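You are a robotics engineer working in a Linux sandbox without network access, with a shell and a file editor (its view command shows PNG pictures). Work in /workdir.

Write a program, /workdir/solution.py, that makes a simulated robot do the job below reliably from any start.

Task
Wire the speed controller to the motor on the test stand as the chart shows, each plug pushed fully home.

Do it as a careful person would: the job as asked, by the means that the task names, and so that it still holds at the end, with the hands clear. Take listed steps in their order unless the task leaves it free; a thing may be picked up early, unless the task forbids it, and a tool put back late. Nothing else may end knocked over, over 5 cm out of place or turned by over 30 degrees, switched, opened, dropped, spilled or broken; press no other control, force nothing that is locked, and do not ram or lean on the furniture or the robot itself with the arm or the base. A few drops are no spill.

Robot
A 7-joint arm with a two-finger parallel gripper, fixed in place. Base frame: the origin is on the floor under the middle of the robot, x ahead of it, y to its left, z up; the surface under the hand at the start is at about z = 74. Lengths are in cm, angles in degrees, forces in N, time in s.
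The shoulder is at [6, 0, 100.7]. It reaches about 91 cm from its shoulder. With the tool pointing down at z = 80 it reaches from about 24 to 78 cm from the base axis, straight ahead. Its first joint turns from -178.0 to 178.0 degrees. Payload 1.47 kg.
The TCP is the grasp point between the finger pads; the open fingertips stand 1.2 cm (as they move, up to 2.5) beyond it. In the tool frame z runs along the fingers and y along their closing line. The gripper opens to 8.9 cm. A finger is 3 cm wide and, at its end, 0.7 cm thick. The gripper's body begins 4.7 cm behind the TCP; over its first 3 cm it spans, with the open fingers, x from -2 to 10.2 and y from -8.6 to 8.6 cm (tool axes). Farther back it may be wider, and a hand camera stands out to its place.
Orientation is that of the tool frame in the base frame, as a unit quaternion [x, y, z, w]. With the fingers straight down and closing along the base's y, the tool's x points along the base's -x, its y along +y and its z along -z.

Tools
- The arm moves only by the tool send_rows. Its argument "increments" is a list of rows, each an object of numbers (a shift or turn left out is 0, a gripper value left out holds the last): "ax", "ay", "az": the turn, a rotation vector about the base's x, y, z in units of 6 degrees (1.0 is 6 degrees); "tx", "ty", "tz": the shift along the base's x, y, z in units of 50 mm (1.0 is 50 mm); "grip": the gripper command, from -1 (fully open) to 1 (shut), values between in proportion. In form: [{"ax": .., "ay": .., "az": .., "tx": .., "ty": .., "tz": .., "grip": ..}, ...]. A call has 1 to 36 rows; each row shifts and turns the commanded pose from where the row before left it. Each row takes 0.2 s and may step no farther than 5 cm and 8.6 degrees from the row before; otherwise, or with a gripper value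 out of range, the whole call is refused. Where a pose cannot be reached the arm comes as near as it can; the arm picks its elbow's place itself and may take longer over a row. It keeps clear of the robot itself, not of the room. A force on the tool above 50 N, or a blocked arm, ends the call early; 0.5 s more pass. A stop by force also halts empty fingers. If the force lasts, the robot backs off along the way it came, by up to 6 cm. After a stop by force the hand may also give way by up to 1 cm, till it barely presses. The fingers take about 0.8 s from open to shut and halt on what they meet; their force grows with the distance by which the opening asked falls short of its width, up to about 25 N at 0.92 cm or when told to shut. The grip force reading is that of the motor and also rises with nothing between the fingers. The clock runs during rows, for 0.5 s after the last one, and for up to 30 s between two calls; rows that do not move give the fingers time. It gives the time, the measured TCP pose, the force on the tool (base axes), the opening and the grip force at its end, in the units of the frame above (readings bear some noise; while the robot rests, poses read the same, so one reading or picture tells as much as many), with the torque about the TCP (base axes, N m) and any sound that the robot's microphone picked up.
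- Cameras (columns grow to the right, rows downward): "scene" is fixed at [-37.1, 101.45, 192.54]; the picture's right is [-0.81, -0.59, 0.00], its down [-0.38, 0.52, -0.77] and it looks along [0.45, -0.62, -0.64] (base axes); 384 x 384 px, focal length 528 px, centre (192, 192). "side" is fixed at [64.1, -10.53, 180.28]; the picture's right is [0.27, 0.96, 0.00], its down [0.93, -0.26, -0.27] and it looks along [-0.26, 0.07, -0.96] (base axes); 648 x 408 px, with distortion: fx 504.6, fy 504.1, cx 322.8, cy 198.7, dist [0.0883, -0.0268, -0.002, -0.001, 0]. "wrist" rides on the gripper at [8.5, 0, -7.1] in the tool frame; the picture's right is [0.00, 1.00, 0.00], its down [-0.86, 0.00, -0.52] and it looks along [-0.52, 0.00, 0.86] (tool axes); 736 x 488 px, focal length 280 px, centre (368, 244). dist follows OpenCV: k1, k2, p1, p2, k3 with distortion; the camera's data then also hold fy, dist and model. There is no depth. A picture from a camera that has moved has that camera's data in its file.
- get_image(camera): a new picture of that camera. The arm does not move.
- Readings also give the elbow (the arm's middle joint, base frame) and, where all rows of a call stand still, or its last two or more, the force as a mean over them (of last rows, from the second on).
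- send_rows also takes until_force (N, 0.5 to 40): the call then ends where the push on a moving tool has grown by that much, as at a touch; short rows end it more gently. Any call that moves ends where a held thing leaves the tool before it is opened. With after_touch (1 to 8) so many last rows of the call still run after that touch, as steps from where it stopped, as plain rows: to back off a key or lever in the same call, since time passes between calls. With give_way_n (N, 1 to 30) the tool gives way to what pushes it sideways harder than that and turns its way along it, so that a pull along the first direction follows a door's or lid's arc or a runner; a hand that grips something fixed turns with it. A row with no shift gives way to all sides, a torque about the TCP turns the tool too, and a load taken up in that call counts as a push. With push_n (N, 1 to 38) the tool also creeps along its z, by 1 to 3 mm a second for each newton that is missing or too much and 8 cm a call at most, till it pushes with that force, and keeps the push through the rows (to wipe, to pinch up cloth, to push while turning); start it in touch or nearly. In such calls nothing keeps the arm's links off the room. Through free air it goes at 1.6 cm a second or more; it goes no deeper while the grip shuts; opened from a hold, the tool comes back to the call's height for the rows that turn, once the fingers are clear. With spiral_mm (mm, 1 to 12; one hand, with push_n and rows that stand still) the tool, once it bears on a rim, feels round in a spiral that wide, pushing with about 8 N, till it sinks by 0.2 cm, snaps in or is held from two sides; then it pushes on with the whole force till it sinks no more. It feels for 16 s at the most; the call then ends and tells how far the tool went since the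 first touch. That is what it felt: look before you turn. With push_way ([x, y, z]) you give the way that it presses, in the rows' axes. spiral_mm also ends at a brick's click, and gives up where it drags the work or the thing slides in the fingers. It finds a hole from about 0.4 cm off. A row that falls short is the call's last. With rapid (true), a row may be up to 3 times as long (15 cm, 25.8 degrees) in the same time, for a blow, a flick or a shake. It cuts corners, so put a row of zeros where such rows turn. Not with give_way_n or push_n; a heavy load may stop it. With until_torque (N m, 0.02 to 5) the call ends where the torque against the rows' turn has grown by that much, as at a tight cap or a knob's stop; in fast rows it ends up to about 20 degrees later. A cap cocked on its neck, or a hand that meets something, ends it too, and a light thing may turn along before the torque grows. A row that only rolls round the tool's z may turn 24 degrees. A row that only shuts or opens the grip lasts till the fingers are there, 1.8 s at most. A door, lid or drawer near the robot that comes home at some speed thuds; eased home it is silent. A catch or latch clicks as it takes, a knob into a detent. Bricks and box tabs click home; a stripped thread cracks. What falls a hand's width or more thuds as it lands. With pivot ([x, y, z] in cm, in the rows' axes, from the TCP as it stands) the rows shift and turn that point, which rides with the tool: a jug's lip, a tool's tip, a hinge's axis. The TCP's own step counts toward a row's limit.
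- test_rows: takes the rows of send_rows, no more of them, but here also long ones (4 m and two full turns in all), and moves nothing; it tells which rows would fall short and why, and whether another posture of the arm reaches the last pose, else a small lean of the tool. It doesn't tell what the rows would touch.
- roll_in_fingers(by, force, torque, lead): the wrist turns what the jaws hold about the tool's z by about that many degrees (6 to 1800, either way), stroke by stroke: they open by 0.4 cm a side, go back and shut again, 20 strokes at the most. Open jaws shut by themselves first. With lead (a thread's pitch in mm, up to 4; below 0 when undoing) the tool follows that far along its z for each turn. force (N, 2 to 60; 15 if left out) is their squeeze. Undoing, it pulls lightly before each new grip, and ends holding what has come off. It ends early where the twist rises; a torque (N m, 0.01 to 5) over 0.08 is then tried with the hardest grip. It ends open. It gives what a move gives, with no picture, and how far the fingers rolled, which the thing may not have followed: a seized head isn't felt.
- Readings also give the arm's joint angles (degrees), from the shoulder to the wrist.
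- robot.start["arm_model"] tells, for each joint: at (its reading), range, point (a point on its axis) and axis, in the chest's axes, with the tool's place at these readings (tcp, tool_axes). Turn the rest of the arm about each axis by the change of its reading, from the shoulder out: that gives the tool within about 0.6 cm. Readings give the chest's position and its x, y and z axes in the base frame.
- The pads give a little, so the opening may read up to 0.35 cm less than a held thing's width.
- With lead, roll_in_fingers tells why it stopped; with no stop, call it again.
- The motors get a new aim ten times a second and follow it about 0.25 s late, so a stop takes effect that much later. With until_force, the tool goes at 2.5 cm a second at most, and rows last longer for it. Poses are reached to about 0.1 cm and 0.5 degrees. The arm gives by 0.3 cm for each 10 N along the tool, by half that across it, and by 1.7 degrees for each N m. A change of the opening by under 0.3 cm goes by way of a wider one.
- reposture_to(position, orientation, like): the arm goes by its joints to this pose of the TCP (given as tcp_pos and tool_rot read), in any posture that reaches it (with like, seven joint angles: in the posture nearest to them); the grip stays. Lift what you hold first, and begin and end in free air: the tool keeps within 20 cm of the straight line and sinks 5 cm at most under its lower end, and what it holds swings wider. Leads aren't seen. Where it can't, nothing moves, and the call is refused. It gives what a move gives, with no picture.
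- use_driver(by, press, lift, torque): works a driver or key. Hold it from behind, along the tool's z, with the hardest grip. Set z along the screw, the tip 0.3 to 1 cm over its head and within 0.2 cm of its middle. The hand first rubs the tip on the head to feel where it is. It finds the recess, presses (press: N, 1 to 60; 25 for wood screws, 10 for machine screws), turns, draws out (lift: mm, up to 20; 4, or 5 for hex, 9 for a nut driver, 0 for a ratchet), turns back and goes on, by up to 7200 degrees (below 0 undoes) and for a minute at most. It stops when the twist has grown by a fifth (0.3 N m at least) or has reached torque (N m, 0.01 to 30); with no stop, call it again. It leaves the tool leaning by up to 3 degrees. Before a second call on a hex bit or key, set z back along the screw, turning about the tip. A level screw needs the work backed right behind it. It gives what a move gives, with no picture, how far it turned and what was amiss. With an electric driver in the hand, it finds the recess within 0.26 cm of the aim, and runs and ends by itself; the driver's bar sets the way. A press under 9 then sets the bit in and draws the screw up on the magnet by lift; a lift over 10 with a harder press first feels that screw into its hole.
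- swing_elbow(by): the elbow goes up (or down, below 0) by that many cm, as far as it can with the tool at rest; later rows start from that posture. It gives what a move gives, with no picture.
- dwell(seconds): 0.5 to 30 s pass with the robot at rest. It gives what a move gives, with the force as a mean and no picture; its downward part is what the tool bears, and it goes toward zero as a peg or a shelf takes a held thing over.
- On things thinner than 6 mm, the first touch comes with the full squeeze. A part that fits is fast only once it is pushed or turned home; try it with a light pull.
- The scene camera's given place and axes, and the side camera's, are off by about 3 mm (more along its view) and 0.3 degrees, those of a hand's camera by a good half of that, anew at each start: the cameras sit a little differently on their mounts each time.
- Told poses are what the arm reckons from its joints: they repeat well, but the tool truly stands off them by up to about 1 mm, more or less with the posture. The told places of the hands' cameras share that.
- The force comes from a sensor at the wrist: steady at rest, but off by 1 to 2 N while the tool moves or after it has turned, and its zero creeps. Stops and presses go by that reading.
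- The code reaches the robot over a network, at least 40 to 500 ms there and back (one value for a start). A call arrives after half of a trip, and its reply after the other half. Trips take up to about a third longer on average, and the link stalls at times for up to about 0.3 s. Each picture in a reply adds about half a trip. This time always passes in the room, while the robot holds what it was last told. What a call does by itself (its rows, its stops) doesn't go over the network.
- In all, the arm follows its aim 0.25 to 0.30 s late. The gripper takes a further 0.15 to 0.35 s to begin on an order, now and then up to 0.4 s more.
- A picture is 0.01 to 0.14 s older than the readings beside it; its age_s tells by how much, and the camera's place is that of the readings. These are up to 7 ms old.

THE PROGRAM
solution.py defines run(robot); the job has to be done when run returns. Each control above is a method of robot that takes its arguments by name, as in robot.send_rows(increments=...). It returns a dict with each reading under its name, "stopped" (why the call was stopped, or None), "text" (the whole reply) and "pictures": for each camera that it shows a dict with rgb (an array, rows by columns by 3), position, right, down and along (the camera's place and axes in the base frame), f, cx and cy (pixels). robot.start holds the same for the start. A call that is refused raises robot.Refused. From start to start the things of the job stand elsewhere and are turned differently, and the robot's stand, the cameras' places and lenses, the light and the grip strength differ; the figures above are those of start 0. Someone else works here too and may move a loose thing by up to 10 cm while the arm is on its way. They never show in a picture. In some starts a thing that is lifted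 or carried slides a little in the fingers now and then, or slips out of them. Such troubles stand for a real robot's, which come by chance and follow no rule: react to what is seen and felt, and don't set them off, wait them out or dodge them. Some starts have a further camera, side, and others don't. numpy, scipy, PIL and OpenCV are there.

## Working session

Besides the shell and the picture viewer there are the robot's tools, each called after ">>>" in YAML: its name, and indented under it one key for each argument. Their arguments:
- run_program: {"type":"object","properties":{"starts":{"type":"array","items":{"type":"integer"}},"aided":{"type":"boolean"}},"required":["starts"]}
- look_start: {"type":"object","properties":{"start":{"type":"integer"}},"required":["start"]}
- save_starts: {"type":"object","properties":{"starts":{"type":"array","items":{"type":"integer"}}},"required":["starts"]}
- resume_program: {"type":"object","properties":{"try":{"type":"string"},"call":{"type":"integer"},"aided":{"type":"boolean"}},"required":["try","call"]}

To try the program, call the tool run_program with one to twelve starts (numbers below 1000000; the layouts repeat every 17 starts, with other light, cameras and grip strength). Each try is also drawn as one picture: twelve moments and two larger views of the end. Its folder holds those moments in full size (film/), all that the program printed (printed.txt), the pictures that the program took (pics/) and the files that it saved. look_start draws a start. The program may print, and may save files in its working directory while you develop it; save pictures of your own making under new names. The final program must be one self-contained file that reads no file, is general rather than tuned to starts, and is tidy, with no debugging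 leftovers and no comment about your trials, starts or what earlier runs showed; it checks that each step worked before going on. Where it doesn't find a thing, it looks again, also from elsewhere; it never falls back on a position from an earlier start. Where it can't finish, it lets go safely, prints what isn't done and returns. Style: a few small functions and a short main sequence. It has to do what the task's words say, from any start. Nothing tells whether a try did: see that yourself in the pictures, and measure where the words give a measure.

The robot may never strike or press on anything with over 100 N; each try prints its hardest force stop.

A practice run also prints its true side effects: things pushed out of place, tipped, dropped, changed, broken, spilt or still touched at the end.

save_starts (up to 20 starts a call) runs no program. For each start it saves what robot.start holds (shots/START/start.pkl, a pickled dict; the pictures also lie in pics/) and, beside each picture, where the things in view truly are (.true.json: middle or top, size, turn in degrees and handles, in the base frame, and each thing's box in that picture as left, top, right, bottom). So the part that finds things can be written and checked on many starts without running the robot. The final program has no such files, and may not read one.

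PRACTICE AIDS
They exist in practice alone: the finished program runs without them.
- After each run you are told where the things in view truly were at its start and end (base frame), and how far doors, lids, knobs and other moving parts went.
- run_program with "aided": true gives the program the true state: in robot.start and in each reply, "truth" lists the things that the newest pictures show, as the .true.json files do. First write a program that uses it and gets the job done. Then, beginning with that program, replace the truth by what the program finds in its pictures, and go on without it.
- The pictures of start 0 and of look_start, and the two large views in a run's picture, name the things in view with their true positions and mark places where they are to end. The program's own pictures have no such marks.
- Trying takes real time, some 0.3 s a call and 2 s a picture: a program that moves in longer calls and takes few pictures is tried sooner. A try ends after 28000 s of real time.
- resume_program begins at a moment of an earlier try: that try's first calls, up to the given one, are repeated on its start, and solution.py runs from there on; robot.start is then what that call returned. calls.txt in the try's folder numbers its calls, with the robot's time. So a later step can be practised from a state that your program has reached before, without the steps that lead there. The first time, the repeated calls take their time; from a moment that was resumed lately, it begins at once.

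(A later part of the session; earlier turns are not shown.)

```bash
cd /workdir && sed -n 1,420p src/d_plan.py
```

```text
# ---------------------------------------------------------------- grips

def hand_points(opening):
    """Points on the hand's outside, in tool axes; all but the fingers have some room to spare."""
    gap = opening / 2
    half = np.concatenate([
        lattice((-1.45, 0, 1.45), (gap, gap + 0.7), (2.4, 1, -1)),
        lattice((-0.85, 0.85), (gap + 1.3,), (1.8, 0.5, -1)),
        lattice((-1.9, 0, 1.9), (gap, gap + 2.4), (-2.5,)),
        lattice((-2.2, 0, 2.2), (0, 2, 4, gap + 4.8), (-4.7,)),
        lattice((-4.3, 0, 4.3), (0, 1.7, 3.4, 5, 6.8), (-6.7, -9, -11, -13, -16)),
        lattice((-6.3,), (0, 1, 2.1), (-7.4, -9, -11, -12.5)),
        lattice((7, 9, 10.4), (0, 1.5, 3), (-5.5, -7.5, -9.5)),
        lattice((-6, 0, 6), (0, 3, 6), (-20, -26, -32)),
    ])
    return np.r_[half, half * [1, -1, 1]]


def distance_to_box(points, box):
    low, high = np.transpose(box)
    return np.maximum(low - points, points - high).max(axis=1).min()


def grip_on(plug, heading, lean):
    """The grip with the hand leaning back over the lead and the fingertips level with the
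    plug's underside. At a plugging lean it leaves the body's front edge free."""
    along, _, up = turned(plug.yaw, plug.pitch).T
    corner = np.array([-np.sign(lean) * FINGER_HALF, 0, FINGER_END])
    behind = np.sign(lean) * np.interp(lean, PLUGGING_LEANS[::-1], (1.02, 0.87))
    return pose_with(corner, plug.at - behind * along - plug.height / 2 * up, heading, lean - plug.pitch)


def headings_along(plug, side=0):
    """Headings that about face along a plug, the easier ones first.
    With a side, only those to which the wrist winds that way, if it can."""
    facing = bearing(plug.at)
    swing = nearest_turn(plug.yaw - facing, 10 * side)
    swings = [swing - np.sign(swing) * less for less in (0, 8, -8, 360, 352)]
    return [facing + each for each in swings[:3 if (facing + swing) * side > 0 else 5] if abs(each) < 200]


@dataclass
class Hold:
    """Where a held plug's tip is in tool axes, and the tool's tilt that lays the plug level."""
    plug: Plug
    tip: np.ndarray
    lean: float

    @classmethod
    def of(cls, plug, pose):
        return cls(plug, (plug.tip - pose.at) @ pose.axes * [1, 0, 1], pose.tilt + plug.pitch)

    @property
    def free_length(self):
        """How far the tip stands out past the fingers."""
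        return (self.tip - [FINGER_HALF, 0, FINGER_END]) @ turned(0, -self.lean)[:, 0]

    @property
    def can_go_home(self):
        return self.lean > min(PLUGGING_LEANS) - 3 and PIN < self.free_length < PIN + 0.8

    def upright_at(self, place, heading):
        return pose_with(self.tip, place, heading, self.lean - 90)

    def carried(self, pose):
        plug = replace(self.plug, at=pose.at + pose.axes @ self.tip, yaw=pose.heading, pitch=self.lean - pose.tilt)
        return replace(plug, at=2 * plug.at - plug.tip)


@dataclass
class Seat:
    """The hold and the pose with which a plug went home, and the gap seen under it."""
    hold: Hold
    home: Pose
    gap: float


# ---------------------------------------------------------------- getting to know the bench

def find_stand(arm):
    arm.grip(FULL_OPENING)
    heading = np.copysign(180, arm.pose.heading)
    for x, y in ((40, -4), (46, 10), (36, -22), (50, -10), (36, 22)):
        with suppress(Setback):
            arm.fly(easy_pose([x, y, TABLE + 34], heading))
            rough = spot_stand(arm.look(), TABLE)
            if rough:
                stand, arm.mount = calibrate(views_round(arm, rough), rough)
                return stand
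    raise Setback("the test stand was not found")


def views_round(arm, stand):
    side = np.copysign(1, stand.at[1])
    arm.fly(Pose(stand.place(-6, 0, 32), 0, 10))
    return arm.look_from(viewpoint(stand.place(0, y * side, BLOCK_HEIGHT), 25, stand.yaw + heading * side, tilt)
                         for y, heading, tilt in ((0, 0, 18), (8, 90, 0), (2, 155, 10), (6, 165, -20)))


def read_chart(arm, stand):
    side = np.copysign(1, stand.at[1])
    for x, ys in ((-2, (10, 0)), (0, (16, 6)), (-4, (2, -8)), (2, (4, 14))):
        poses = [Pose(stand.place(x, y * side, z), stand.yaw + 170 * side, -33) for y, z in zip(ys, (31, 40))]
        with suppress(Setback):
            arm.fly(over(poses[0], poses[0].at[2]))
            return Chart(arm.look_from(poses), stand)
    raise Setback("the chart could not be read")


class Bench:
    """What is known of the bench, and the ways to look for plugs on it.

    seated gives the Seat of each socket that has its plug, and tried lists the places
    where the plug now in work has been taken up or laid down.
    """

    def __init__(self, arm):
        self.arm = arm
        self.stand = find_stand(arm)
        self.chart = read_chart(arm, self.stand)
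        note(self.stand.blocks, self.stand.top, arm.mount, self.chart.wiring, self.chart.at, self.chart.axes[:, 0])
        self.seated, self.tried = {}, []
        self.overview = self.partner_side = None
        self.last_seen = self.locate_leads()
        note("leads", self.last_seen)

    def sockets_of(self, colour, seated):
        return [name for name in self.chart.wiring[colour].items() if (name in self.seated) == seated]

    def unfinished(self):
        """The sensor lead, which needs most room at the sockets, then each side's leads from the stand outward."""
        return sorted((colour for colour in self.chart.wiring if self.sockets_of(colour, seated=False)),
                      key=lambda colour: (colour != "black", self.last_seen[colour] > 0, abs(self.last_seen[colour])))

    def tries_near(self, place, radius):
        return sum(apart(place, tried) < radius for tried in self.tried)

    def clearance(self, pose, opening):
        """How far the hand keeps from the stand, the plugs in it and the chart."""
        points = pose.at + hand_points(opening) @ pose.axes.T
        local = self.stand.local(points)
        return min(distance_to_box(local, BLOCKS), distance_to_box(local, MACHINES), 26 - local[:, 0].max(),
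                   distance_to_box((points - self.chart.at) @ self.chart.axes, CHART_BOARD) - 3,
                   *(distance_to_box(points - self.stand.sockets[name], SEATED_PLUG) for name in self.seated))

    def survey(self, x, y):
        self.arm.fly(pose_with(CAMERA_AT, self.stand.place(x, y, 38), self.stand.yaw, 24))
        self.arm.grip(FULL_OPENING)
        self.overview = self.arm.look()
        return self.overview

    def locate_leads(self):
        """How far along the bench each lead lies."""
        overviews, places = [self.survey(-9, y) for y in (-20, 20)], {}
        for colour in self.chart.wiring:
            guesses = [guess for view in overviews for guess in spot_plugs(view, colour, self.stand)]
            best = max(guesses, key=lambda guess: guess.match, default=self.stand)
            places[colour] = self.stand.local(best.at)[1]
        return places

    def unseen_plugs(self):
        """The sockets whose plugs went home but are not seen standing in them."""
        unseen = {name: seat.hold.plug.colour for name, seat in self.seated.items()}
        for x, y in ((-17, -8), (-17, 8), (-10, 22), (-10, -22)):
            view = self.survey(x, y) if unseen else None
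            for name, colour in list(unseen.items()):
                body = sheet(self.stand.sockets[name], turned(self.stand.yaw, -90), (0.2, 2.0), (-0.4, 0.4), 0.1)
                note("standing", name, view.sample(view.mask(colour), body).mean())
                if view.sample(view.mask(colour), body).mean() > 0.75:
                    del unseen[name]
        return list(unseen)

    def examine(self, guess):
        """Look closely at a likely plug from two places."""
        arm, table = self.arm, self.stand.table
        facing = bearing(guess.at)
        swing = np.clip(nearest_turn(guess.yaw - facing), -140, 140)
        tilt = np.interp(np.hypot(*guess.at[:2]), (25, 35, 55, 75), (28, 12, 12, -15)) * -np.cos(np.radians(swing))
        middle = viewpoint(guess.at, 21, facing + swing, tilt)
        while middle.stretch < 24:
            middle = middle.shifted(turned(facing)[:, 0])
        poses = [middle.shifted(by * middle.axes[:, 1]) for by in (-5, 5)]
        while min(self.clearance(pose, FULL_OPENING) for pose in poses) < 3 and poses[0].at[2] < table + 22:
            poses = [pose.shifted(UP) for pose in poses]
        if apart(arm.pose.at, guess.at) > 20 or abs(arm.pose.heading - middle.heading) > 90:
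            arm.fly(over(middle, table + CRUISE))
        views = arm.look_from(poses)
        plug = fit_either_way(views, guess, (1, 1, 1, 20, 20, 30 * (guess.colour == "black")))
        resting = table + plug.height / 2 + BODY / 2 * abs(plug.axes[2, 0])
        if plug.at[2] < resting:
            plug = fit_plug(views, replace(plug, at=np.r_[plug.at[:2], resting]), (1, 1, 0, 20, 0, 0))
        note("examined", plug, self.stand.local(plug.at))
        return plug, views

    def has_room(self, plug, views):
        """Whether the table is bare where the fingers come down beside a plug."""
        foot, flank = np.r_[plug.at[:2], self.stand.table], plug.width / 2
        points = np.concatenate([sheet(foot, turned(plug.yaw), (-2, 1), ys, 0.25)
                                 for ys in ((flank + 0.5, flank + 1.5), (-flank - 1.5, -flank - 0.5))])
        room = np.max([view.sample(view.bare(self.stand), points) for view in views], axis=0).mean()
        note("room", room)
        return room > 0.95

    def likely_plugs(self, colour, x, y):
        """What looks like a lead's loose plugs from one place. The plug that twists its lead less
        by going first leads: the inner one, or the outer one of the sensor plugs, which make a quarter turn."""
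        guesses = [guess for guess in spot_plugs(self.survey(x, y), colour, self.stand) if guess.match > 0.45]
        note("guesses", [(self.stand.local(g.at)[:2], round(g.yaw), g.match) for g in guesses])
        return sorted(guesses[:3], key=lambda guess: (
            guess.match < guesses[0].match - 0.2, self.tries_near(guess.at, 1.5),
            abs(self.stand.local(guess.at)[1]) * (-1 if colour == "black" else 1)))

    def loose_plugs(self, colour):
        """Look for a lead's loose plugs; yields each with whether it has room round it."""
        side = np.copysign(1, self.last_seen[colour])
        for x, y in ((-9, np.clip(self.last_seen[colour], -22, 22)), (-2, 30 * side), (-14, 0), (-9, -22 * side)):
            guesses, found = self.likely_plugs(colour, x, y), False
            for guess in guesses:
                plug, views = self.examine(guess)
                if plug.match > 0.6:
                    found, self.last_seen[colour] = True, self.stand.local(plug.at)[1]
                    partner = next((other for other in guesses if other is not guess and other.match > 0.7), None)
                    self.partner_side = partner and (partner, np.sign((plug.at - partner.at) @ partner.axes[:, 1]))
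                    if self.tries_near(plug.at, 1) < 3:
                        yield plug, self.has_room(plug, views)
            if found:
                return

    def crosses_another(self, colour):
        """Whether a lead touches another loose one on the table."""
        view, points = self.overview, sheet(self.stand.at, self.stand.axes, (-22, 16), (-58, 58), 0.15)
        near = {each: ndimage.binary_dilation(view.sample(view.wire(each, self.stand), points) > 0.7, iterations=3)
                for each in self.unfinished()}
        return any((near[colour] & near[other]).sum() > 30 for other in near if other != colour)

    def crosses_stand(self, colour):
        """Whether a loose motor lead lies across a socket block."""
        stand, view = self.stand, self.overview
        strips = [sheet(stand.place(0, 0, BLOCK_HEIGHT), stand.axes, (-1.2, -0.9), ys, 0.1)
                  for ys in ((-17, -4.5), (4.5, 17))]
        return colour in HUES and view.sample(view.strength(colour) > 0.3, np.concatenate(strips)).sum() > 6

    def free_stretch(self, colour):
        """A stretch of a lead near its plugs that can be gripped, with the table barest to its left."""
        def merit(wire):
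            def share(image, ys):
                return view.sample(image, sheet(wire.at, wire.axes, (-1.6, 1.6), ys, 0.2)).mean()

            return (min(share(mask, (0, 0)), share(bare, (0.8, 1.6)), share(bare, (-1.6, -0.8)), 0.85)
                    - share(mask, (-0.6, 0.6)) / 4 + share(bare, (2, 6)) / 5 - apart(wire.at, plugs[0].at) / 60)

        plugs = self.likely_plugs(colour, -9, np.clip(self.last_seen[colour], -22, 22))
        view = self.overview
        mask, bare = view.wire(colour, self.stand), view.bare(self.stand)
        places = view.on_level(np.argwhere(mask)[::4, ::-1], self.stand.table + 0.25)
        wires = [Plug(colour, place, yaw) for place in places for yaw in range(0, 360, 15)
                 if plugs and 3 < apart(place, plugs[0].at) < 13]
        wire = max(wires, key=merit, default=None)
        if wire is None or merit(wire) < 0.5:
            raise Setback(f"the {colour} lead was not found lying where it can be taken")
        return wire

    def free_spots(self, plug):
        """Places to lay a plug for a plugging grip, those that are bare and disturb its lead least first."""
        def suits(spot):
            grip = grip_on(spot, spot.yaw, PLUGGING_LEANS[0])
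            slack = all(SLACK_SPAN[0] < np.hypot(*way[:2]) < SLACK_SPAN[1]
                        and abs(nearest_turn(spot.yaw - bearing(way))) < 35
                        for way in (spot.at - stand.sockets[name] for name in anchors))
            return (slack and abs(spot.yaw - bearing(spot.at)) < 160 and np.hypot(*spot.at[:2]) > 29
                    and 22 < grip.stretch < 62 and self.clearance(grip, 3) > 0.4)

        def crowding(spot):
            partner, side = self.partner_side
            return ramp(side * (spot.at - partner.at) @ partner.axes[:, 1], 4, 1)

        def cost(spot):
            foot, axes = spot.at - spot.height / 2 * UP, spot.axes
            return (apart(spot.ahead(-12), plug.ahead(-12)) + 0.6 * apart(spot.at, plug.at)
                    + np.interp(abs(spot.yaw - plug.yaw), (0, 100, 360), (0, 10, 110)) + 20 * self.tries_near(spot.at, 4)
                    + (20 * crowding(spot) if self.partner_side else 0)
                    + 8 * ramp(self.clearance(grip_on(spot, spot.yaw, PLUGGING_LEANS[0]), 3), 1.4, 0.4)
                    - 40 * view.sample(bare, sheet(foot, axes, (-3, 3), (-3, 3), 0.25)).mean()
                    + 200 * view.sample(others, sheet(foot, axes, (-8, 4), (-5, 5), 0.25)).mean())

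        view, stand, anchors = self.overview, self.stand, self.sockets_of(plug.colour, seated=True)
        bare, others = view.bare(stand), sum(view.mask(other) for other in self.chart.wiring if other != plug.colour)
        spots = [replace(plug, at=stand.place(x, y), yaw=stand.yaw + yaw * side).flat_on(stand.table)
                 for x, y, yaw, side in product(range(-16, -3), range(-44, 45, 2), range(90, 211, 15), (-1, 1))]
        return sorted(filter(suits, spots), key=cost)


# ---------------------------------------------------------------- handling plugs

class Hands:
    """Takes plugs up, carries them and pushes them home."""

    def __init__(self, bench):
        self.bench, self.arm, self.stand = bench, bench.arm, bench.stand
        self.hold, self.pulled_out = None, Counter()

    def can_follow(self, poses, opening, spare_turn=5):
        last = poses[-1]
        beyond = replace(last, heading=last.heading + np.copysign(spare_turn, last.heading))
        return (self.bench.clearance(last, opening) > 0 and 13.6 < last.stretch < 64
                and self.arm.can_reach(*poses, beyond))

    def in_lane(self, y, z, heading, x=LANE):
        """An easy carrying pose that keeps a trailing lead away from the table's edge."""
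        pose = easy_pose(self.stand.place(x, y, z), heading, 20)
        return pose.shifted(max(LANE - self.stand.local(pose.at)[0], 0) * self.stand.axes[:, 0])

    def carry(self, *poses):
        self.arm.move(*poses, until_force=8)

    def gripped(self, plug):
        """The plug, lying flat or on edge as the opening of the shut fingers tells."""
        if not min(plug.section) - 0.25 < self.arm.opening < np.hypot(*plug.section) + 0.1:
            raise Setback(f"the {plug.colour} plug is not in the fingers")
        return replace(plug, roll=90 * (self.arm.opening < plug.section[0] - 0.3))

    def measured(self):
        """The hold, by how far the plug is seen to stand out of the fingers."""
        plug = self.gripped(self.hold.carried(self.arm.pose))
        slide = slide_of(plug, self.arm.look())
        note("in hand", self.hold.free_length, slide, self.arm.opening)
        return Hold.of(replace(plug, at=plug.ahead(slide or 0)), self.arm.pose)

    def reach_for(self, plug, headings, lean, opening, hover):
        """Bring the open fingers down astride a plug; False if the hand has no room or reach for that."""
        arm, off = self.arm, turned(plug.yaw, plug.pitch / 2)[:, 2]
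        for heading in headings:
            grip = grip_on(plug, heading, lean)
            above = replace(grip, tilt=min(grip.tilt, 35)).shifted(4.5 * off + 3.5 * UP)
            if self.bench.clearance(grip, opening) < 0.1 or grip.stretch > 64 or not -43 < grip.tilt < 60:
                continue
            if abs(heading - arm.pose.heading) > 120 or apart(arm.pose.at[:2], grip.at[:2]) > 20:
                arm.fly(over(grip, self.stand.table + CRUISE))
            if self.can_follow([above, grip.shifted(4.5 * off), grip], opening):
                note("reach", heading, lean)
                self.bench.tried.append(plug.at)
                arm.move(above)
                arm.grip(opening)
                arm.settle(grip.shifted(4.5 * off), grip.shifted(2 * off), pace=1, until_force=15)
                if arm.feel((hover - 2) * off, 3) and (arm.pose.at - grip.at) @ off > HOVER + 0.25:
                    raise Setback("the fingers came down on something")
                return True
        return False

    def shut_on(self, plug):
        """Shut the fingers on a plug, sliding them down a level one so that it comes to lie flat on the table."""
        arm = self.arm
        arm.grip(0)
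        plug = self.gripped(plug).resting_on(self.stand.table)
        height = arm.pose.at[2] - grip_on(plug, plug.yaw, arm.pose.tilt).at[2]
        note("shut", arm.opening, height)
        if height > 2 * SKIM and not plug.pitch:
            arm.grip(plug.width - 0.2)
            arm.feel(-(height + 0.05) * UP, 10, 0.07)
            arm.grip(0)
        self.hold = Hold.of(plug, arm.pose)
        self.hold = self.measured()

    def follow(self, plug, lean, spare, hover=SKIM):
        """Shift the loosened fingers to where a plug between them is seen to lie."""
        grip = grip_on(plug, plug.yaw, lean).shifted(hover * UP)
        if self.bench.clearance(grip, plug.width + 1) < 0:
            raise Setback(f"the {plug.colour} plug has moved to where the hand has no room")
        self.arm.grip(self.arm.opening + spare)
        self.arm.edge(grip)

    def seize(self, plug):
        """From astride a plug, grip it squarely and just behind its front edge.
        One that its lead keeps rolled onto a corner is tipped on over by shutting the fingers at a slant."""
        arm, tip_over = self.arm, np.copysign(18, -np.sin(np.radians(2 * plug.roll)))
        self.shut_on(plug)
        for spare, slant in ((0.4, 0), (1.2, tip_over), (1.2, -tip_over)):
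            plug = self.hold.carried(arm.pose).resting_on(self.stand.table)
            if arm.opening > plug.width + 0.11:
                self.follow(plug, self.hold.lean, 0.4, SKIM if plug.pitch else plug.height - 0.5)
                note("bank", slant)
                if slant:
                    arm.shut_turned(slant * plug.axes[:, 0], plug.at + 0.35 * UP)
            elif PIN + 0.18 < self.hold.free_length < PIN + 0.58:
                break
            else:
                self.follow(plug, self.hold.lean, spare)
            self.shut_on(plug)

    def pick_up(self, colour):
        """Take a loose plug of a lead, with a plugging grip if there is room; False if none can be taken."""
        for plug, has_room in self.bench.loose_plugs(colour):
            plug = plug.resting_on(self.stand.table) if has_room else plug
            headings = headings_along(plug, np.sign(self.stand.local(plug.at)[1]) * (colour == "black"))
            leans = PLUGGING_LEANS if has_room and self.bench.tries_near(plug.at, 2.5) < 2 else ()
            if any(self.reach_for(plug, headings, lean, plug.width + 1.5, SKIM if plug.pitch else HOVER)
                   for lean in leans):
                self.seize(plug)
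                return True
            spares, hover = ((1.5, 0.7), SKIM) if has_room else ((0.9, 0.6), HOVER)
            if any(self.reach_for(replace(plug, at=plug.ahead(by)), headings, lean, plug.width + spare, hover)
                   for by, spare, lean in product((0, 1.2, -1.2, 1.9, -1.9), spares, MOVING_LEANS)):
                self.arm.grip(0)
                self.hold = Hold.of(self.gripped(plug), self.arm.pose)
                return True
        return False

    def tease(self, colour):
        """Pull a stretch of a lead aside, to part plugs that lie too close to be told apart or gripped."""
        arm, wire = self.arm, self.bench.free_stretch(colour).flat_on(self.stand.table)
        note("tease", self.stand.local(wire.at), wire.yaw)
        heading = nearest_turn(2 * wire.yaw, 2 * bearing(wire.at)) / 2
        if any(self.reach_for(replace(wire, yaw=heading), [heading], lean, 1.4, hover=0) for lean in MOVING_LEANS):
            arm.grip(0)
            self.carry(*(arm.pose.shifted(wire.axes @ [0, y, z]) for y, z in ((0, 2), (4.5, 2), (4.5, 0.7))))
            self.let_go()

    def lay_down(self):
        """Set the held plug down on a free spot, with the fingers staying so close round it that its lead
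        cannot swing it. A touch that comes early counts as the table once a second spot gives the same.
```

```bash
cd /workdir && sed -n 421,900p src/d_plan.py
```

```text
        Gives the spot and the poses that lean the hand back to a plugging grip."""
        arm, hold = self.arm, self.hold
        plug = self.gripped(hold.carried(arm.pose)).flat_on(self.stand.table)
        x, y, _ = self.stand.local(plug.ahead(-14))
        lift, touches = 15 if x > -3 and abs(y) < 19 else 7, []
        for spot in self.bench.free_spots(plug)[:60]:
            down = pose_with(hold.tip, spot.tip, spot.yaw, hold.lean)
            way = [arm.pose.shifted(max(down.at[2] + lift - arm.pose.at[2], 0) * UP),
                   replace(down, tilt=min(down.tilt, 35)).shifted(lift * UP), down.shifted(4 * UP),
                   down.shifted(1.6 * UP)]
            leaning = [grip_on(spot, spot.yaw, lean).shifted(SKIM * UP)
                       for lean in np.linspace(hold.lean, PLUGGING_LEANS[0], 9)[1:]]
            if all(apart(down.at, touch) > 3 for touch in touches) and self.can_follow(way + leaning, plug.width + 1):
                note("regrip", self.stand.local(spot.at), spot.yaw, lift)
                self.carry(*way)
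                arm.feel(-2.4 * UP, 3)
                if arm.pose.at[2] < down.at[2] + 0.4 or any(abs(arm.pose.at[2] - z) < 0.15 for _, _, z in touches):
                    self.hold = None
                    self.bench.tried.append(spot.at)
                    arm.grip(arm.opening + 0.35)
                    return spot, [arm.pose.shifted(SKIM * UP), *leaning]
                touches.append(arm.pose.at)
        raise Setback(f"there is no place to lay the {plug.colour} plug down")

    def regrip(self):
        """Lay the held plug down and take it anew with a plugging grip, following it if its lead shifts it."""
        arm, plug = self.arm, self.hold.plug
        spot, leaning = self.lay_down()
        if plug.pitch > 14:
            raise Setback(f"the {plug.colour} lead may tip its plug up again")
        arm.edge(*leaning)
        slide = slide_of(spot, arm.look())
        note("caged", slide)
        if slide is None:
            raise Setback(f"the {spot.colour} plug did not stay where it was laid")
        spot = replace(spot, at=spot.ahead(slide))
        if abs(slide) > 0.2:
            self.follow(spot, arm.pose.tilt, 0.85 if slide < -1.5 else 0.35)
        self.seize(spot)

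    def ferry(self, name, height):
        """Lift the held plug, take it along the lane toward a socket, and see how it sits in the fingers.
        Of two looks the shorter plug counts, since its partner may show just behind it in one."""
        arm, y_to = self.arm, self.stand.local(self.stand.sockets[name])[1]
        heading = self.stand.yaw + np.copysign(100 if "sensor" in name else 165, arm.pose.heading)
        x, y, _ = self.stand.local(arm.pose.at)
        lifted = self.in_lane(y, height, heading, x)
        ys = np.linspace(self.stand.local(lifted.at)[1], y_to, 5)[1:-1]
        self.carry(arm.pose.shifted(3 * UP), lifted,
                   *(self.in_lane(y, z, heading) for y, z in zip(ys, np.linspace(height, 12, 3))))
        first_look = self.measured()
        if first_look.free_length > self.hold.free_length + 0.2:
            self.carry(arm.pose.shifted(3 * self.stand.axes[:, 1] * np.sign(y_to - ys[0])))
            first_look = min(first_look, self.measured(), key=lambda hold: hold.free_length)
        self.hold = first_look

    def way_to(self, name):
        """The poses that stand the held plug over a socket."""
        hold, here, socket = self.hold, self.arm.pose, self.stand.sockets[name]
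        turns = (180, 165, 150, 195, 135, 120, 105)
        if hold.plug.colour == "black":
            turns = (180, 175) if hold.plug.on_edge else (90,)
        for unwind in (1, -1):
            headings = [self.stand.yaw + np.copysign(turn, unwind * here.heading) for turn in turns]
            for heading in sorted(headings, key=lambda heading: max(abs(heading - bearing(socket)), 176)):
                above, home = (hold.upright_at(socket + z * UP, heading) for z in (1.2, -PIN))
                way = [self.in_lane(self.stand.local(here.at)[1], 13, heading),
                       replace(above, tilt=-20).shifted(3 * UP - 3 * self.stand.axes[:, 0]), above]
                if unwind < 0:
                    way[:1] = [over(pose, self.stand.table + 22) for pose in (here, way[1])]
                if self.can_follow(way + [home], hold.plug.width + 0.5, spare_turn=2):
                    note("heading", heading, home.stretch)
                    return way
        raise Setback(f"the arm has no way to {' '.join(name)}")

    def push_home(self, name):
        """From over a socket, push the plug in till it snaps; if it stands on the rim, feel for the hole first."""
        arm = self.arm
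        arm.heard("snap")
        arm.feel(-2.4 * UP, 3, 0.1)
        touch = arm.pose.at[2]
        note("rim", arm.place_of(self.hold.tip) - self.stand.sockets[name])
        self.gripped(self.hold.plug)
        arm.feel(-1.5 * UP, 9, 0.1)
        sunk = touch - arm.pose.at[2]
        note("sank", sunk)
        if sunk < 0.1 and not arm.is_folded:
            arm.call("send_rows", increments=[{}] * 10, push_n=9, spiral_mm=5, push_way=[0, 0, -1])
            arm.feel(0.15 * UP, 10)
        arm.feel(-2.4 * UP, SEATING_FORCE, 0.1)
        note("pushed", name, arm.place_of(self.hold.tip) - self.stand.sockets[name], "snap" in arm.sounds)
        home, depth = arm.pose, self.stand.top - arm.place_of(self.hold.tip)[2]
        if "snap" not in arm.sounds and sunk > 0.15 and depth > PIN / 2:
            self.push_higher()
        if not arm.heard("snap"):
            self.pull_out(name)
            raise Setback(f"the {self.hold.plug.colour} plug did not snap in")
        self.see_home(name, home)

    def push_higher(self):
        """Push a plug that stands in its socket with a grip that clears any lead lying on the block."""
        arm = self.arm
        arm.grip(arm.opening + 0.35)
        arm.feel(-0.9 * arm.axes[:, 0], 10)
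        arm.grip(0)
        self.gripped(self.hold.plug)
        arm.feel(-2 * UP, SEATING_FORCE, 0.1)
        note("higher", arm.opening, "snap" in arm.sounds)

    def gap_under(self, name):
        """How far the plug between the fingers is seen to stand off its block."""
        flush = replace(self.hold.plug, at=self.stand.sockets[name] + BODY / 2 * UP, yaw=self.arm.pose.heading, pitch=90)
        gap = -(slide_of(flush, self.arm.look()) or 0)
        note("gap", name, gap)
        return gap

    def see_home(self, name, home):
        """Leave a plug once it sits flush, in doubt after a push with a higher grip; else pull it out."""
        gap = self.gap_under(name)
        if abs(gap) > FLUSH:
            self.push_higher()
            gap = self.gap_under(name)
        if gap > 2 * FLUSH and self.pulled_out[name] < 5:
            self.pull_out(name)
            raise Setback(f"something keeps the {self.hold.plug.colour} plug from going home")
        self.bench.seated[name], self.bench.tried, self.hold = Seat(self.hold, home, gap), [], None
        self.leave()

    def ways_off(self, home):
        """Ways up from a seated plug that draw the fingers out lengthwise from among the leads."""
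        drawn, raised = replace(home, tilt=home.tilt + 10).shifted(-4 * home.axes[:, 2]), home.shifted(4 * UP)
        for free, (back, tilt) in product((drawn, raised), ((2, -10), (3, -22), (0, 0), (0, -35))):
            clear = replace(free, tilt=tilt).shifted(8 * UP + back * turned(home.heading)[:, 0])
            yield [free, clear, clear.shifted((self.stand.table + CRUISE - clear.at[2]) * UP)]

    def leave(self):
        """Let go of a plug that is home."""
        arm = self.arm
        arm.grip(arm.opening + 0.7)
        arm.feel(0.6 * UP, 10)
        free, *rest = arm.first_way(self.ways_off(arm.pose))
        arm.move(free, pace=0.5)
        arm.move(*rest, pace=1.5)

    def pull_out(self, name):
        """Draw the held plug out of a socket and back over the lane."""
        arm = self.arm
        self.pulled_out[name] += 1
        arm.move(arm.pose.shifted(2.3 * UP), pace=0.2)
        arm.heard("pop")
        self.carry(*arm.first_way(self.ways_off(arm.pose))[:2])

    def grip_seated(self, name):
        """Grip a seated plug as it was held when it went home; it counts as seated no more."""
        arm, hold, home = self.arm, self.bench.seated[name].hold, self.bench.seated[name].home
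        ways = [way[::-1] + [home.shifted(0.1 * UP)] for way in self.ways_off(home)]
        arm.fly(over(ways[0][0], self.stand.table + CRUISE))
        arm.grip(hold.plug.width + 1.2)
        arm.settle(*arm.first_way(ways), pace=1)
        arm.grip(0)
        del self.bench.seated[name]
        self.hold = replace(hold, plug=self.gripped(hold.plug))

    def press_again(self, name):
        """Make sure by touch that a plug is still there, and push it home once more."""
        self.grip_seated(name)
        self.arm.feel(-2 * UP, SEATING_FORCE, 0.1)
        self.see_home(name, self.arm.pose)

    def hoist(self, y_from, x_to, y_to):
        """Lift the held plug till its whole lead hangs free over the stand, and take it aside."""
        top = Pose(self.stand.place(2, y_from, HOIST + 9), self.arm.pose.heading, 0)
        aside = self.in_lane(y_to, HOIST, top.heading, x_to)
        self.carry(*self.arm.first_way([replace(top, tilt=tilt).shifted(-less * UP), aside]
                                       for less, tilt in product((0, 4, 8, 12), (0, -25))))

    def replug(self, name):
        """Pull out a lead's only seated plug, let the whole lead hang free, trail it
        back from beside the stand so that its other plug comes to lie anew, and plug it in again."""
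        side = np.copysign(1, self.bench.last_seen[self.bench.seated[name].hold.plug.colour])
        side *= -1 if self.pulled_out[name] % 3 == 2 else 1
        self.grip_seated(name)
        self.pull_out(name)
        self.hoist(self.stand.local(self.stand.sockets[name])[1], LANE if "sensor" in name else -8,
                   side * min(22 + 4 * self.pulled_out[name], 38))
        self.plug_in(name, lift=17)

    def plug_in(self, name, lift):
        for _ in range(2):
            if not self.hold.can_go_home:
                self.regrip()
            self.ferry(name, lift)
            if self.hold.can_go_home:
                self.arm.settle(*self.way_to(name), pace=1.5)
                return self.push_home(name)
        raise Setback(f"the {self.hold.plug.colour} plug keeps shifting in the fingers")

    def lift_off_stand(self):
        """Take a loose lead back over the motor or controller and off to the side, so that it cannot hook behind them."""
        (x, y, z), heading = self.stand.local(self.arm.pose.at), self.arm.pose.heading
        side = np.copysign(1, y)
        note("lift off stand")
        ways = ([Pose(self.stand.place(*place), heading, 0)
                 for place in ((x + 3, y, max(z, 12)), (back, 15 * side, 17), (back, 24 * side, 21),
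                               (back - 3, 27 * side, HOIST))] + [self.in_lane(27 * side, HOIST, heading, -6)]
                for back in (9, 6, 3))
        self.carry(*self.arm.first_way(way for way in ways if min(self.bench.clearance(pose, 2) for pose in way) > 0))

    def unhook(self):
        """Free a loose lead if it has stopped the hand."""
        if self.arm.reading["stopped"] and not self.bench.sockets_of(self.hold.plug.colour, seated=True):
            self.lift_off_stand()

    def lower(self):
        """Bring the hand down close to the table, just in front of the stand."""
        x, y, z = self.stand.local(self.arm.pose.at)
        self.carry(*(self.in_lane(y, height, self.arm.pose.heading, min(x, -11)) for height in (max(z, 10), 6)))
        self.arm.feel(-3.5 * UP, 2)

    def let_go(self):
        """Lay what the fingers hold on the table, and lift the hand."""
        arm = self.arm
        for step in (self.unhook, self.lay_down, self.lower):
            if self.hold and arm.opening > 0.2 and self.stand.local(arm.pose.at)[2] > 4:
                with suppress(Setback):
                    step()
        self.hold = None
        with suppress(Setback):
            arm.grip(min(arm.opening + 1, FULL_OPENING))
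            arm.move(arm.pose.shifted(6 * UP), pace=2)

    def connect(self, colour):
        """Plug in one more end of a lead, or else make its plugs easier to take.

        A motor lead starts at the near unit, which leaves its other plug lying free beside the
        stand. The sensor lead starts at the far one, as the hand leans over the near one's socket.
        """
        empty, taken = (self.bench.sockets_of(colour, seated) for seated in (False, True))
        note("=====", colour, len(empty))
        if self.pick_up(colour):
            empty.sort(key=lambda name: apart(self.stand.sockets[name], self.arm.pose.at), reverse=colour == "black")
            if not taken and self.bench.crosses_stand(colour):
                self.lift_off_stand()
            note("crosses", not taken and self.bench.crosses_another(colour))
            self.plug_in(empty[0], lift=12 if taken else HOIST if self.bench.crosses_another(colour) else 17)
        elif taken:
            self.replug(taken[0])
        else:
            self.tease(colour)


# ---------------------------------------------------------------- the job

def attempt(hands, step, *subject):
    try:
        step(*subject)
    except Setback as setback:
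        note("SETBACK", setback)
        hands.let_go()


def check_plugs(bench, hands):
    """Feel for each plug that is not seen in its socket, and for all if one was heard to come out."""
    popped = bench.arm.heard("pop")
    for name in bench.unseen_plugs() or list(bench.seated) * popped:
        attempt(hands, hands.press_again, name)


def wire_up(bench, hands):
    for colour, _ in product(bench.unfinished(), range(TRIES_PER_LEAD)):
        if colour in bench.unfinished():
            attempt(hands, hands.connect, colour)
        if "pop" in bench.arm.sounds:
            attempt(hands, check_plugs, bench, hands)


def report(bench):
    for colour, wiring in bench.chart.wiring.items():
        for unit, label in wiring.items():
            if (unit, label) not in bench.seated or bench.seated[unit, label].gap > 2 * FLUSH:
                print(f"Not done: the {colour} lead is not fully home in the {unit}'s socket {label}.")


def run(robot):
    try:
        bench = Bench(Arm(robot))
    except Setback as setback:
        print(f"Not done: no lead is plugged in, because {setback}.")
        return
    hands = Hands(bench)
    for _ in range(ROUNDS):
        wire_up(bench, hands)
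        attempt(hands, check_plugs, bench, hands)
        if not bench.unfinished() and "pop" not in bench.arm.sounds:
            break
    attempt(hands, bench.survey, -4, 0)
    report(bench)
```

```bash
cd /workdir && cat dev/off.py dev/blk.py dev/nb.py dev/pv.sh dev/lg.sh dev/mv.sh dev/rg.py dev/rise.py dev/smoke.py; ls; ls dev; ls runs | tail -60; df -h . | tail -1
```

```text
import sys,time,pickle,glob,re; sys.path.insert(0,'/workdir/dev')
from mont import mont,ld
exec(''.join(open(f).read() for f in sorted(glob.glob('/workdir/src/*.py'))))
np.set_printoptions(precision=2,suppress=True,linewidth=200,legacy='1.25')
def note(*a): pass
def setup(run):
    l=next(l for l in open(f'/workdir/runs/{run}/log.txt') if "'motor'" in l).split('] ',1)[1].split('{')[0]
    v=np.array([float(x) for x in re.findall(r'-?\d+\.?\d*',l)])
    return Stand(v[:6],v[6]),v[7:13]
import functools
@functools.cache
def LI(run,k): return light_in(ld(f'/workdir/runs/{run}/p{k:03d}.pkl')['rgb'])
def V(run,k,m=None,raw=False):
    P=ld(f'/workdir/runs/{run}/p{k:03d}.pkl'); return View(P,P['tcp'],P['R'],P['width'],setup(run)[1] if m is None else m,1 if raw else np.mean([LI(run,j) for j in range(min(k,30)+1)],axis=0))
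def entries(run,key):
    for l in open(f'/workdir/runs/{run}/log.txt'):
        m=re.match(r"\[c(\d+) p(\d+) t\d+\] "+key+r" Plug\(colour='(\w+)'(.*)",l)
        if m:
            v=[float(x) for x in re.findall(r'-?\d+\.?\d*(?:e-?\d+)?',m[4])]
            yield int(m[2]),Plug(m[3],np.array(v[:3]),*v[3:7])
def truth_near(v,at):
    T=[x for x in v.picture['truth'] if 'plug' in x['name']]
    return min(T,key=lambda x:apart(x['centre'],at)) if T else None
def crop(v,p,r=3.2,S=180,mask=False):
    c=v.pixels(p.at); R=r*v.picture['f']/((p.at-v.at)@v.axes[:,2]); k=S/2/R
    M=np.array([[k,0,S/2-k*c[0]],[0,k,S/2-k*c[1]]])
    src=np.dstack([v.mask(p.colour)*200]*3).astype('u1') if mask else (255*(v.picture['rgb']/255)**.6).astype('u1')
    im=cv2.warpAffine(src,M,(S,S),flags=cv2.INTER_CUBIC)
    y,z=np.array(p.section)/2
    for C in (lattice((-BODY/2,BODY/2),(-y,y),(-z,z)),lattice((BODY/2,BODY/2+PIN),(.3-y,y-.3),(0,0))):
        q=(v.pixels(p.at+C@p.axes.T)-c)*k+S/2
        for i in range(8):
            for b in (1,2,4):
                if not i&b: cv2.line(im,tuple((q[i]*8).astype(int)),tuple((q[i|b]*8).astype(int)),(0,255,0),1,cv2.LINE_AA,3)
    return im
exec(open('/workdir/dev/off.py').read())
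import os
from multiprocessing import Pool
old=View.dark
def new(self):
    light = self.value / (ndimage.grey_closing(cv2.blur(self.value, (5, 5)), size=71) + 1)
    coolness = np.clip(128 + 150 * np.log(self.rgb + 4) @ [-0.5, -0.5, 1], 0, 255)
    cooler = coolness - ndimage.grey_opening(cv2.medianBlur(coolness.round().astype(np.uint8), 71), size=101)
    matt = ramp(light, 0.42, 0.22) * ramp(self.saturation * light, 0.2, 0.13)
    shiny = ramp(light, 1.05, 0.9) * ramp(cooler, 6, 15)
    plates = ramp(cv2.blur(self.saturation * (abs(self.hue - 70) > 50), (3, 3)), 0.17, 0.27)
    plates = np.maximum(plates, cv2.dilate(ndimage.grey_opening(plates, size=5), np.ones((5, 5))))
    return np.maximum(matt, shiny) * (1 - plates)
def job(a):
    run,k,p=a; vs=[V(run,k-1),V(run,k)]
    T=[x for x in vs[1].picture['truth'] or [] if 'sensor plug' in x['name'] and apart(x['centre'],p.at)<1.5 and x['centre'][2]<77]
    out=[]
    for f in (old,new):
        View.dark=f
        for v in vs: v.masks={}
        q=(fit_either_way if p.match<.7 else fit_plug)(vs,p,(1,1,1,20,20,30))
        out.append((q.match,apart(q.at[:2],T[0]['centre'][:2]) if T else -1,abs(nearest_turn(q.yaw-T[0]['yaw']+90)) if T else -1))
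    return run,k,p.match,out
if __name__=='__main__':
    J=[]
    for run in sorted(os.listdir('/workdir/runs')):
        if run[:3] in('023','024','030') and run!='030_start80': J+=[(run,k,p) for k,p in entries(run,'examined') if p.colour=='black'][:16]
    R=Pool(2).map(job,J,4)
    good=np.array([[r[2],*r[3][0],*r[3][1]] for r in R if r[3][0][1]>=0 and r[2]>=.7]); print(len(good),good.mean(0),good.min(0),good.max(0))
    for r in R:
        if r[3][0][1]>=0 and min(r[2],r[3][1][0])<.7: print(r[0],r[1],r[2],np.array(r[3]).ravel())
    print('false',sorted([(round(r[3][1][0],2),round(r[3][0][0],2),r[2],r[0][2:],r[1]) for r in R if r[3][0][1]<0])[-6:])
exec(open('/workdir/dev/off.py').read())
import os
from multiprocessing import Pool
COL=dict(A='blue',B='yellow',C='orange',sensor='black')
def job(run):
    st,m=setup(run); out=[]
    for l in open(f'/workdir/runs/{run}/log.txt'):
        g=re.match(r"\[c(\d+) p(\d+) t\d+\] gap \('(\w+)', '(\w+)'\) (\S+)",l)
        if not g or g[4]=='sensor': continue
        v=V(run,int(g[2])); h=bearing(v.picture['R'][:,1])+90
        for lab in LABELS[g[3]]:
            s=st.sockets[g[3],lab]; t=[x for x in v.picture['truth'] if 'plug' in x['name'] and apart(x['centre'],s+.75*UP)<.7]
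            if t:
                p=Plug(COL[lab],s+BODY/2*UP,bearing(v.at-s),90,90*(lab=='sensor'))
                sl=slide_of(p,v)
                out.append((run,int(g[2]),g[3],g[4],lab,t[0]['centre'][2],np.nan if sl is None else -sl,crop(v,p,2.5,120)))
    return out
if __name__=='__main__':
    R=sum(Pool(2).map(job,[r for r in sorted(os.listdir('/workdir/runs')) if r[:3] in('024','030') and r not in('030_start80','024_start52')]),[])
    pickle.dump(R,open('/tmp/nb.pkl','wb'))
    for own in 'ABC':
        for lab in COL:
            x=np.array([r[6] for r in R if r[3]==own and r[4]==lab and r[5]<77.85])
            if len(x): print(own,lab,len(x),np.isnan(x).sum(),np.nanpercentile(x,[0,10,50,90,100]),(x>.13).sum())
    print([r[:7] for r in R if r[5]>77.85])
    S=[r for r in R if r[5]>77.85 or r[6]>.13][:30]
    mont([r[7] for r in S],10,'/workdir/v/a.png',[f'{r[5]} {r[6]:.2f}' for r in S])
#!/bin/bash
# pv.sh cols scale run:pic ...
c=$1; s=$2; shift 2; fs=""
for a in "$@"; do r=${a%%:*}; for k in $(echo ${a##*:} | tr ',' ' '); do fs="$fs $(ls -d /workdir/runs/$r)/p$(printf %03d $k).pkl"; done; done
GAM=${GAM:-.75} python3 /workdir/dev/mont.py $c $s $fs
#!/bin/bash
# usage: lg.sh run [from_call to_call]
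awk -v a=${2:-0} -v b=${3:-99999} '{n=substr($1,3)+0; if(n>=a&&n<=b)print}' /workdir/runs/$1/log.txt | grep -v "SETBACK\|] peek\|room 1.0" | sed -E "s/ t[0-9]+\]//; s/^\[//; s/Plug\(colour=//g; s/roll=0(.0)?, //g; s/stopped in row [0-9]+: //; s/the commanded pose.*//; s/[()']//g; s/at=\[[^]]*\]//; s/ +/ /g; s/\[ /[/g; s/,//g; s/(yaw|pitch|match|at)=//g" | cut -c1-${W:-130} | awk '{k=$1; if(k==p){$1="";$2="";printf ";%s",substr($0,2)}else{printf "\n%s",$0}; p=k}'; echo
#!/bin/bash
awk -v a=$2 -v b=$3 '{n=substr($1,2)+0; if(n>=a&&n<=b)print}' /workdir/runs/$1/moves.txt | grep -v " dwell \|every row" | sed -E "s/send_rows//; s/\{\} //; s/[,']//g; s/ t[0-9.]+//; s/ +/ /g; ${Q:-s/ q\[[^]]*\]//}" | cut -c1-${W:-150}
import sys,glob,re
num=lambda s:[float(x) for x in re.findall(r'-?\d+\.?\d*(?:e-?\d+)?',s)]
for r in sorted(glob.glob(f'/workdir/runs/{sys.argv[1]}*'),key=lambda s:int(s.split('start')[-1])):
    out=''
    for l in open(r+'/log.txt'):
        c=l[1:].split()[0] if l.startswith('[c') else ''
        if '=====' in l: w=l.split('=====')[1].split(); out+=f" | {c}{'K' if w[0]=='black' else w[0][0].upper()}{w[1]}"
        if 'examined' in l: v=num(l.split('at=')[1]); ex=f"({v[7]:.0f},{v[8]:.0f},{(v[3]+180)%360-180:.0f}{'' if abs(v[4])<10 else f',p{v[4]:.0f}'})"
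        if '] reach' in l:
            lean=l.split()[-1]
            if lean not in('55','48') or len(sys.argv)>2: out+=f" {ex}L{lean}"
        if '] regrip' in l: v=num(l.split('regrip')[1]); out+=f" R({v[0]:.0f},{v[1]:.0f},{v[3]:.0f})"
        if 'pushed' in l: out+=' ok' if 'True' in l else ' X'
        if 'raised' in l: out+=' !'+re.sub(r'the |\w+ plug (is|was|did) |stopped in row \d+: ','',l.split('raised ')[1].strip())[:12]
        if 'HEARD' in l: out+=' '+l.split('heard:')[1].strip("']\n ").upper()
    print(r.split('start')[-1],out)
import pickle,glob,os,re,sys,numpy as np
for run in sorted(os.listdir('/workdir/runs')):
    if run[:3] not in sys.argv[1:] or run in('024_start52','023_start36'): continue
    H={}
    for f in sorted(glob.glob(f'/workdir/runs/{run}/p*.pkl')):
        P=pickle.load(open(f,'rb'))
        for x in P['truth'] or []:
            if 'plug' in x['name'] and x['tilt']<8 and 77.5<x['centre'][2]<78.2:
                key=next((k for k in H if abs(k-x['centre'][1])<1),x['centre'][1]); h=H.setdefault(key,[]); z=max(x['centre'][2],77.8)
                if not h or h[-1][1]!=z: h.append((P['call'],z,x['tilt']))
    for k,h in H.items():
        if any(z>77.85 for _,z,_ in h): print(run,k,h)
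exec(open('dev/fake.py').read().split("if __name__")[0])
for run,k,n,c,h in (('020_start32',0,('motor','C'),'orange',-180),('021_start32',1,('controller','C'),'orange',-180),('014_start25',2,('motor','B'),'yellow',165)):
    st,m=setup('013'+run[3:]); print(slide_of(Plug(c,st.sockets[n]+1.2*UP,h,90),V(run,k,m)))
slide_of=lambda p,v:-0.11
Bench.examine=lambda s,g:(replace(g,match=.9),[s.overview])
for c in ('blue','black'):
    b,h=make('008_start4',7 if c=='blue' else 8); LOG.clear()
    for _ in range(2): attempt(h,h.connect,c)
    FLUSH=.1
    check_plugs(b,h); attempt(h,h.replug,list(b.seated)[0]); h.let_go(); print(b.seated.keys(),[l[:50] for l in LOG if 'SETB' in l])
dev
pics
runs
shots
solution.py
src
start0
v
base.py
blk.py
blk2.py
build.sh
cr.py
drift.py
e1.py
e2.py
e3.py
ed.py
fake.py
geo.py
hq.py
inhand.py
kin.py
land.py
lg.sh
mont.py
mv.sh
nb.py
off.py
pitch.py
pk.py
push.py
pv.sh
rg.py
rise.py
sb.sh
smoke.py
src_v1
src_v2
src_v3
src_v4
src_v5
src_v6
src_v7
wrap.py
x.sh
xpush.txt
zs.py
018_start32
019_start32
020_start32
021_start32
022_start32
023_start34
023_start35
023_start36
023_start37
023_start39
023_start41
023_start42
023_start43
023_start44
023_start46
023_start47
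023_start48
024_start52
024_start53
024_start55
024_start56
024_start57
024_start58
024_start62
024_start64
024_start66
024_start67
024_start70
024_start75
025_start57
026_start1
027_start52
027_start69
027_start86
028_start56
029_start56
030_start103
030_start120
030_start68
030_start71
030_start73
030_start74
030_start76
030_start77
030_start78
030_start79
030_start80
030_start82
034_start204
034_start207
034_start209
034_start212
034_start218
034_start222
034_start227
034_start233
034_start245
034_start248
034_start256
034_start80
/dev/vda        252G   10G   72G  13% /
```

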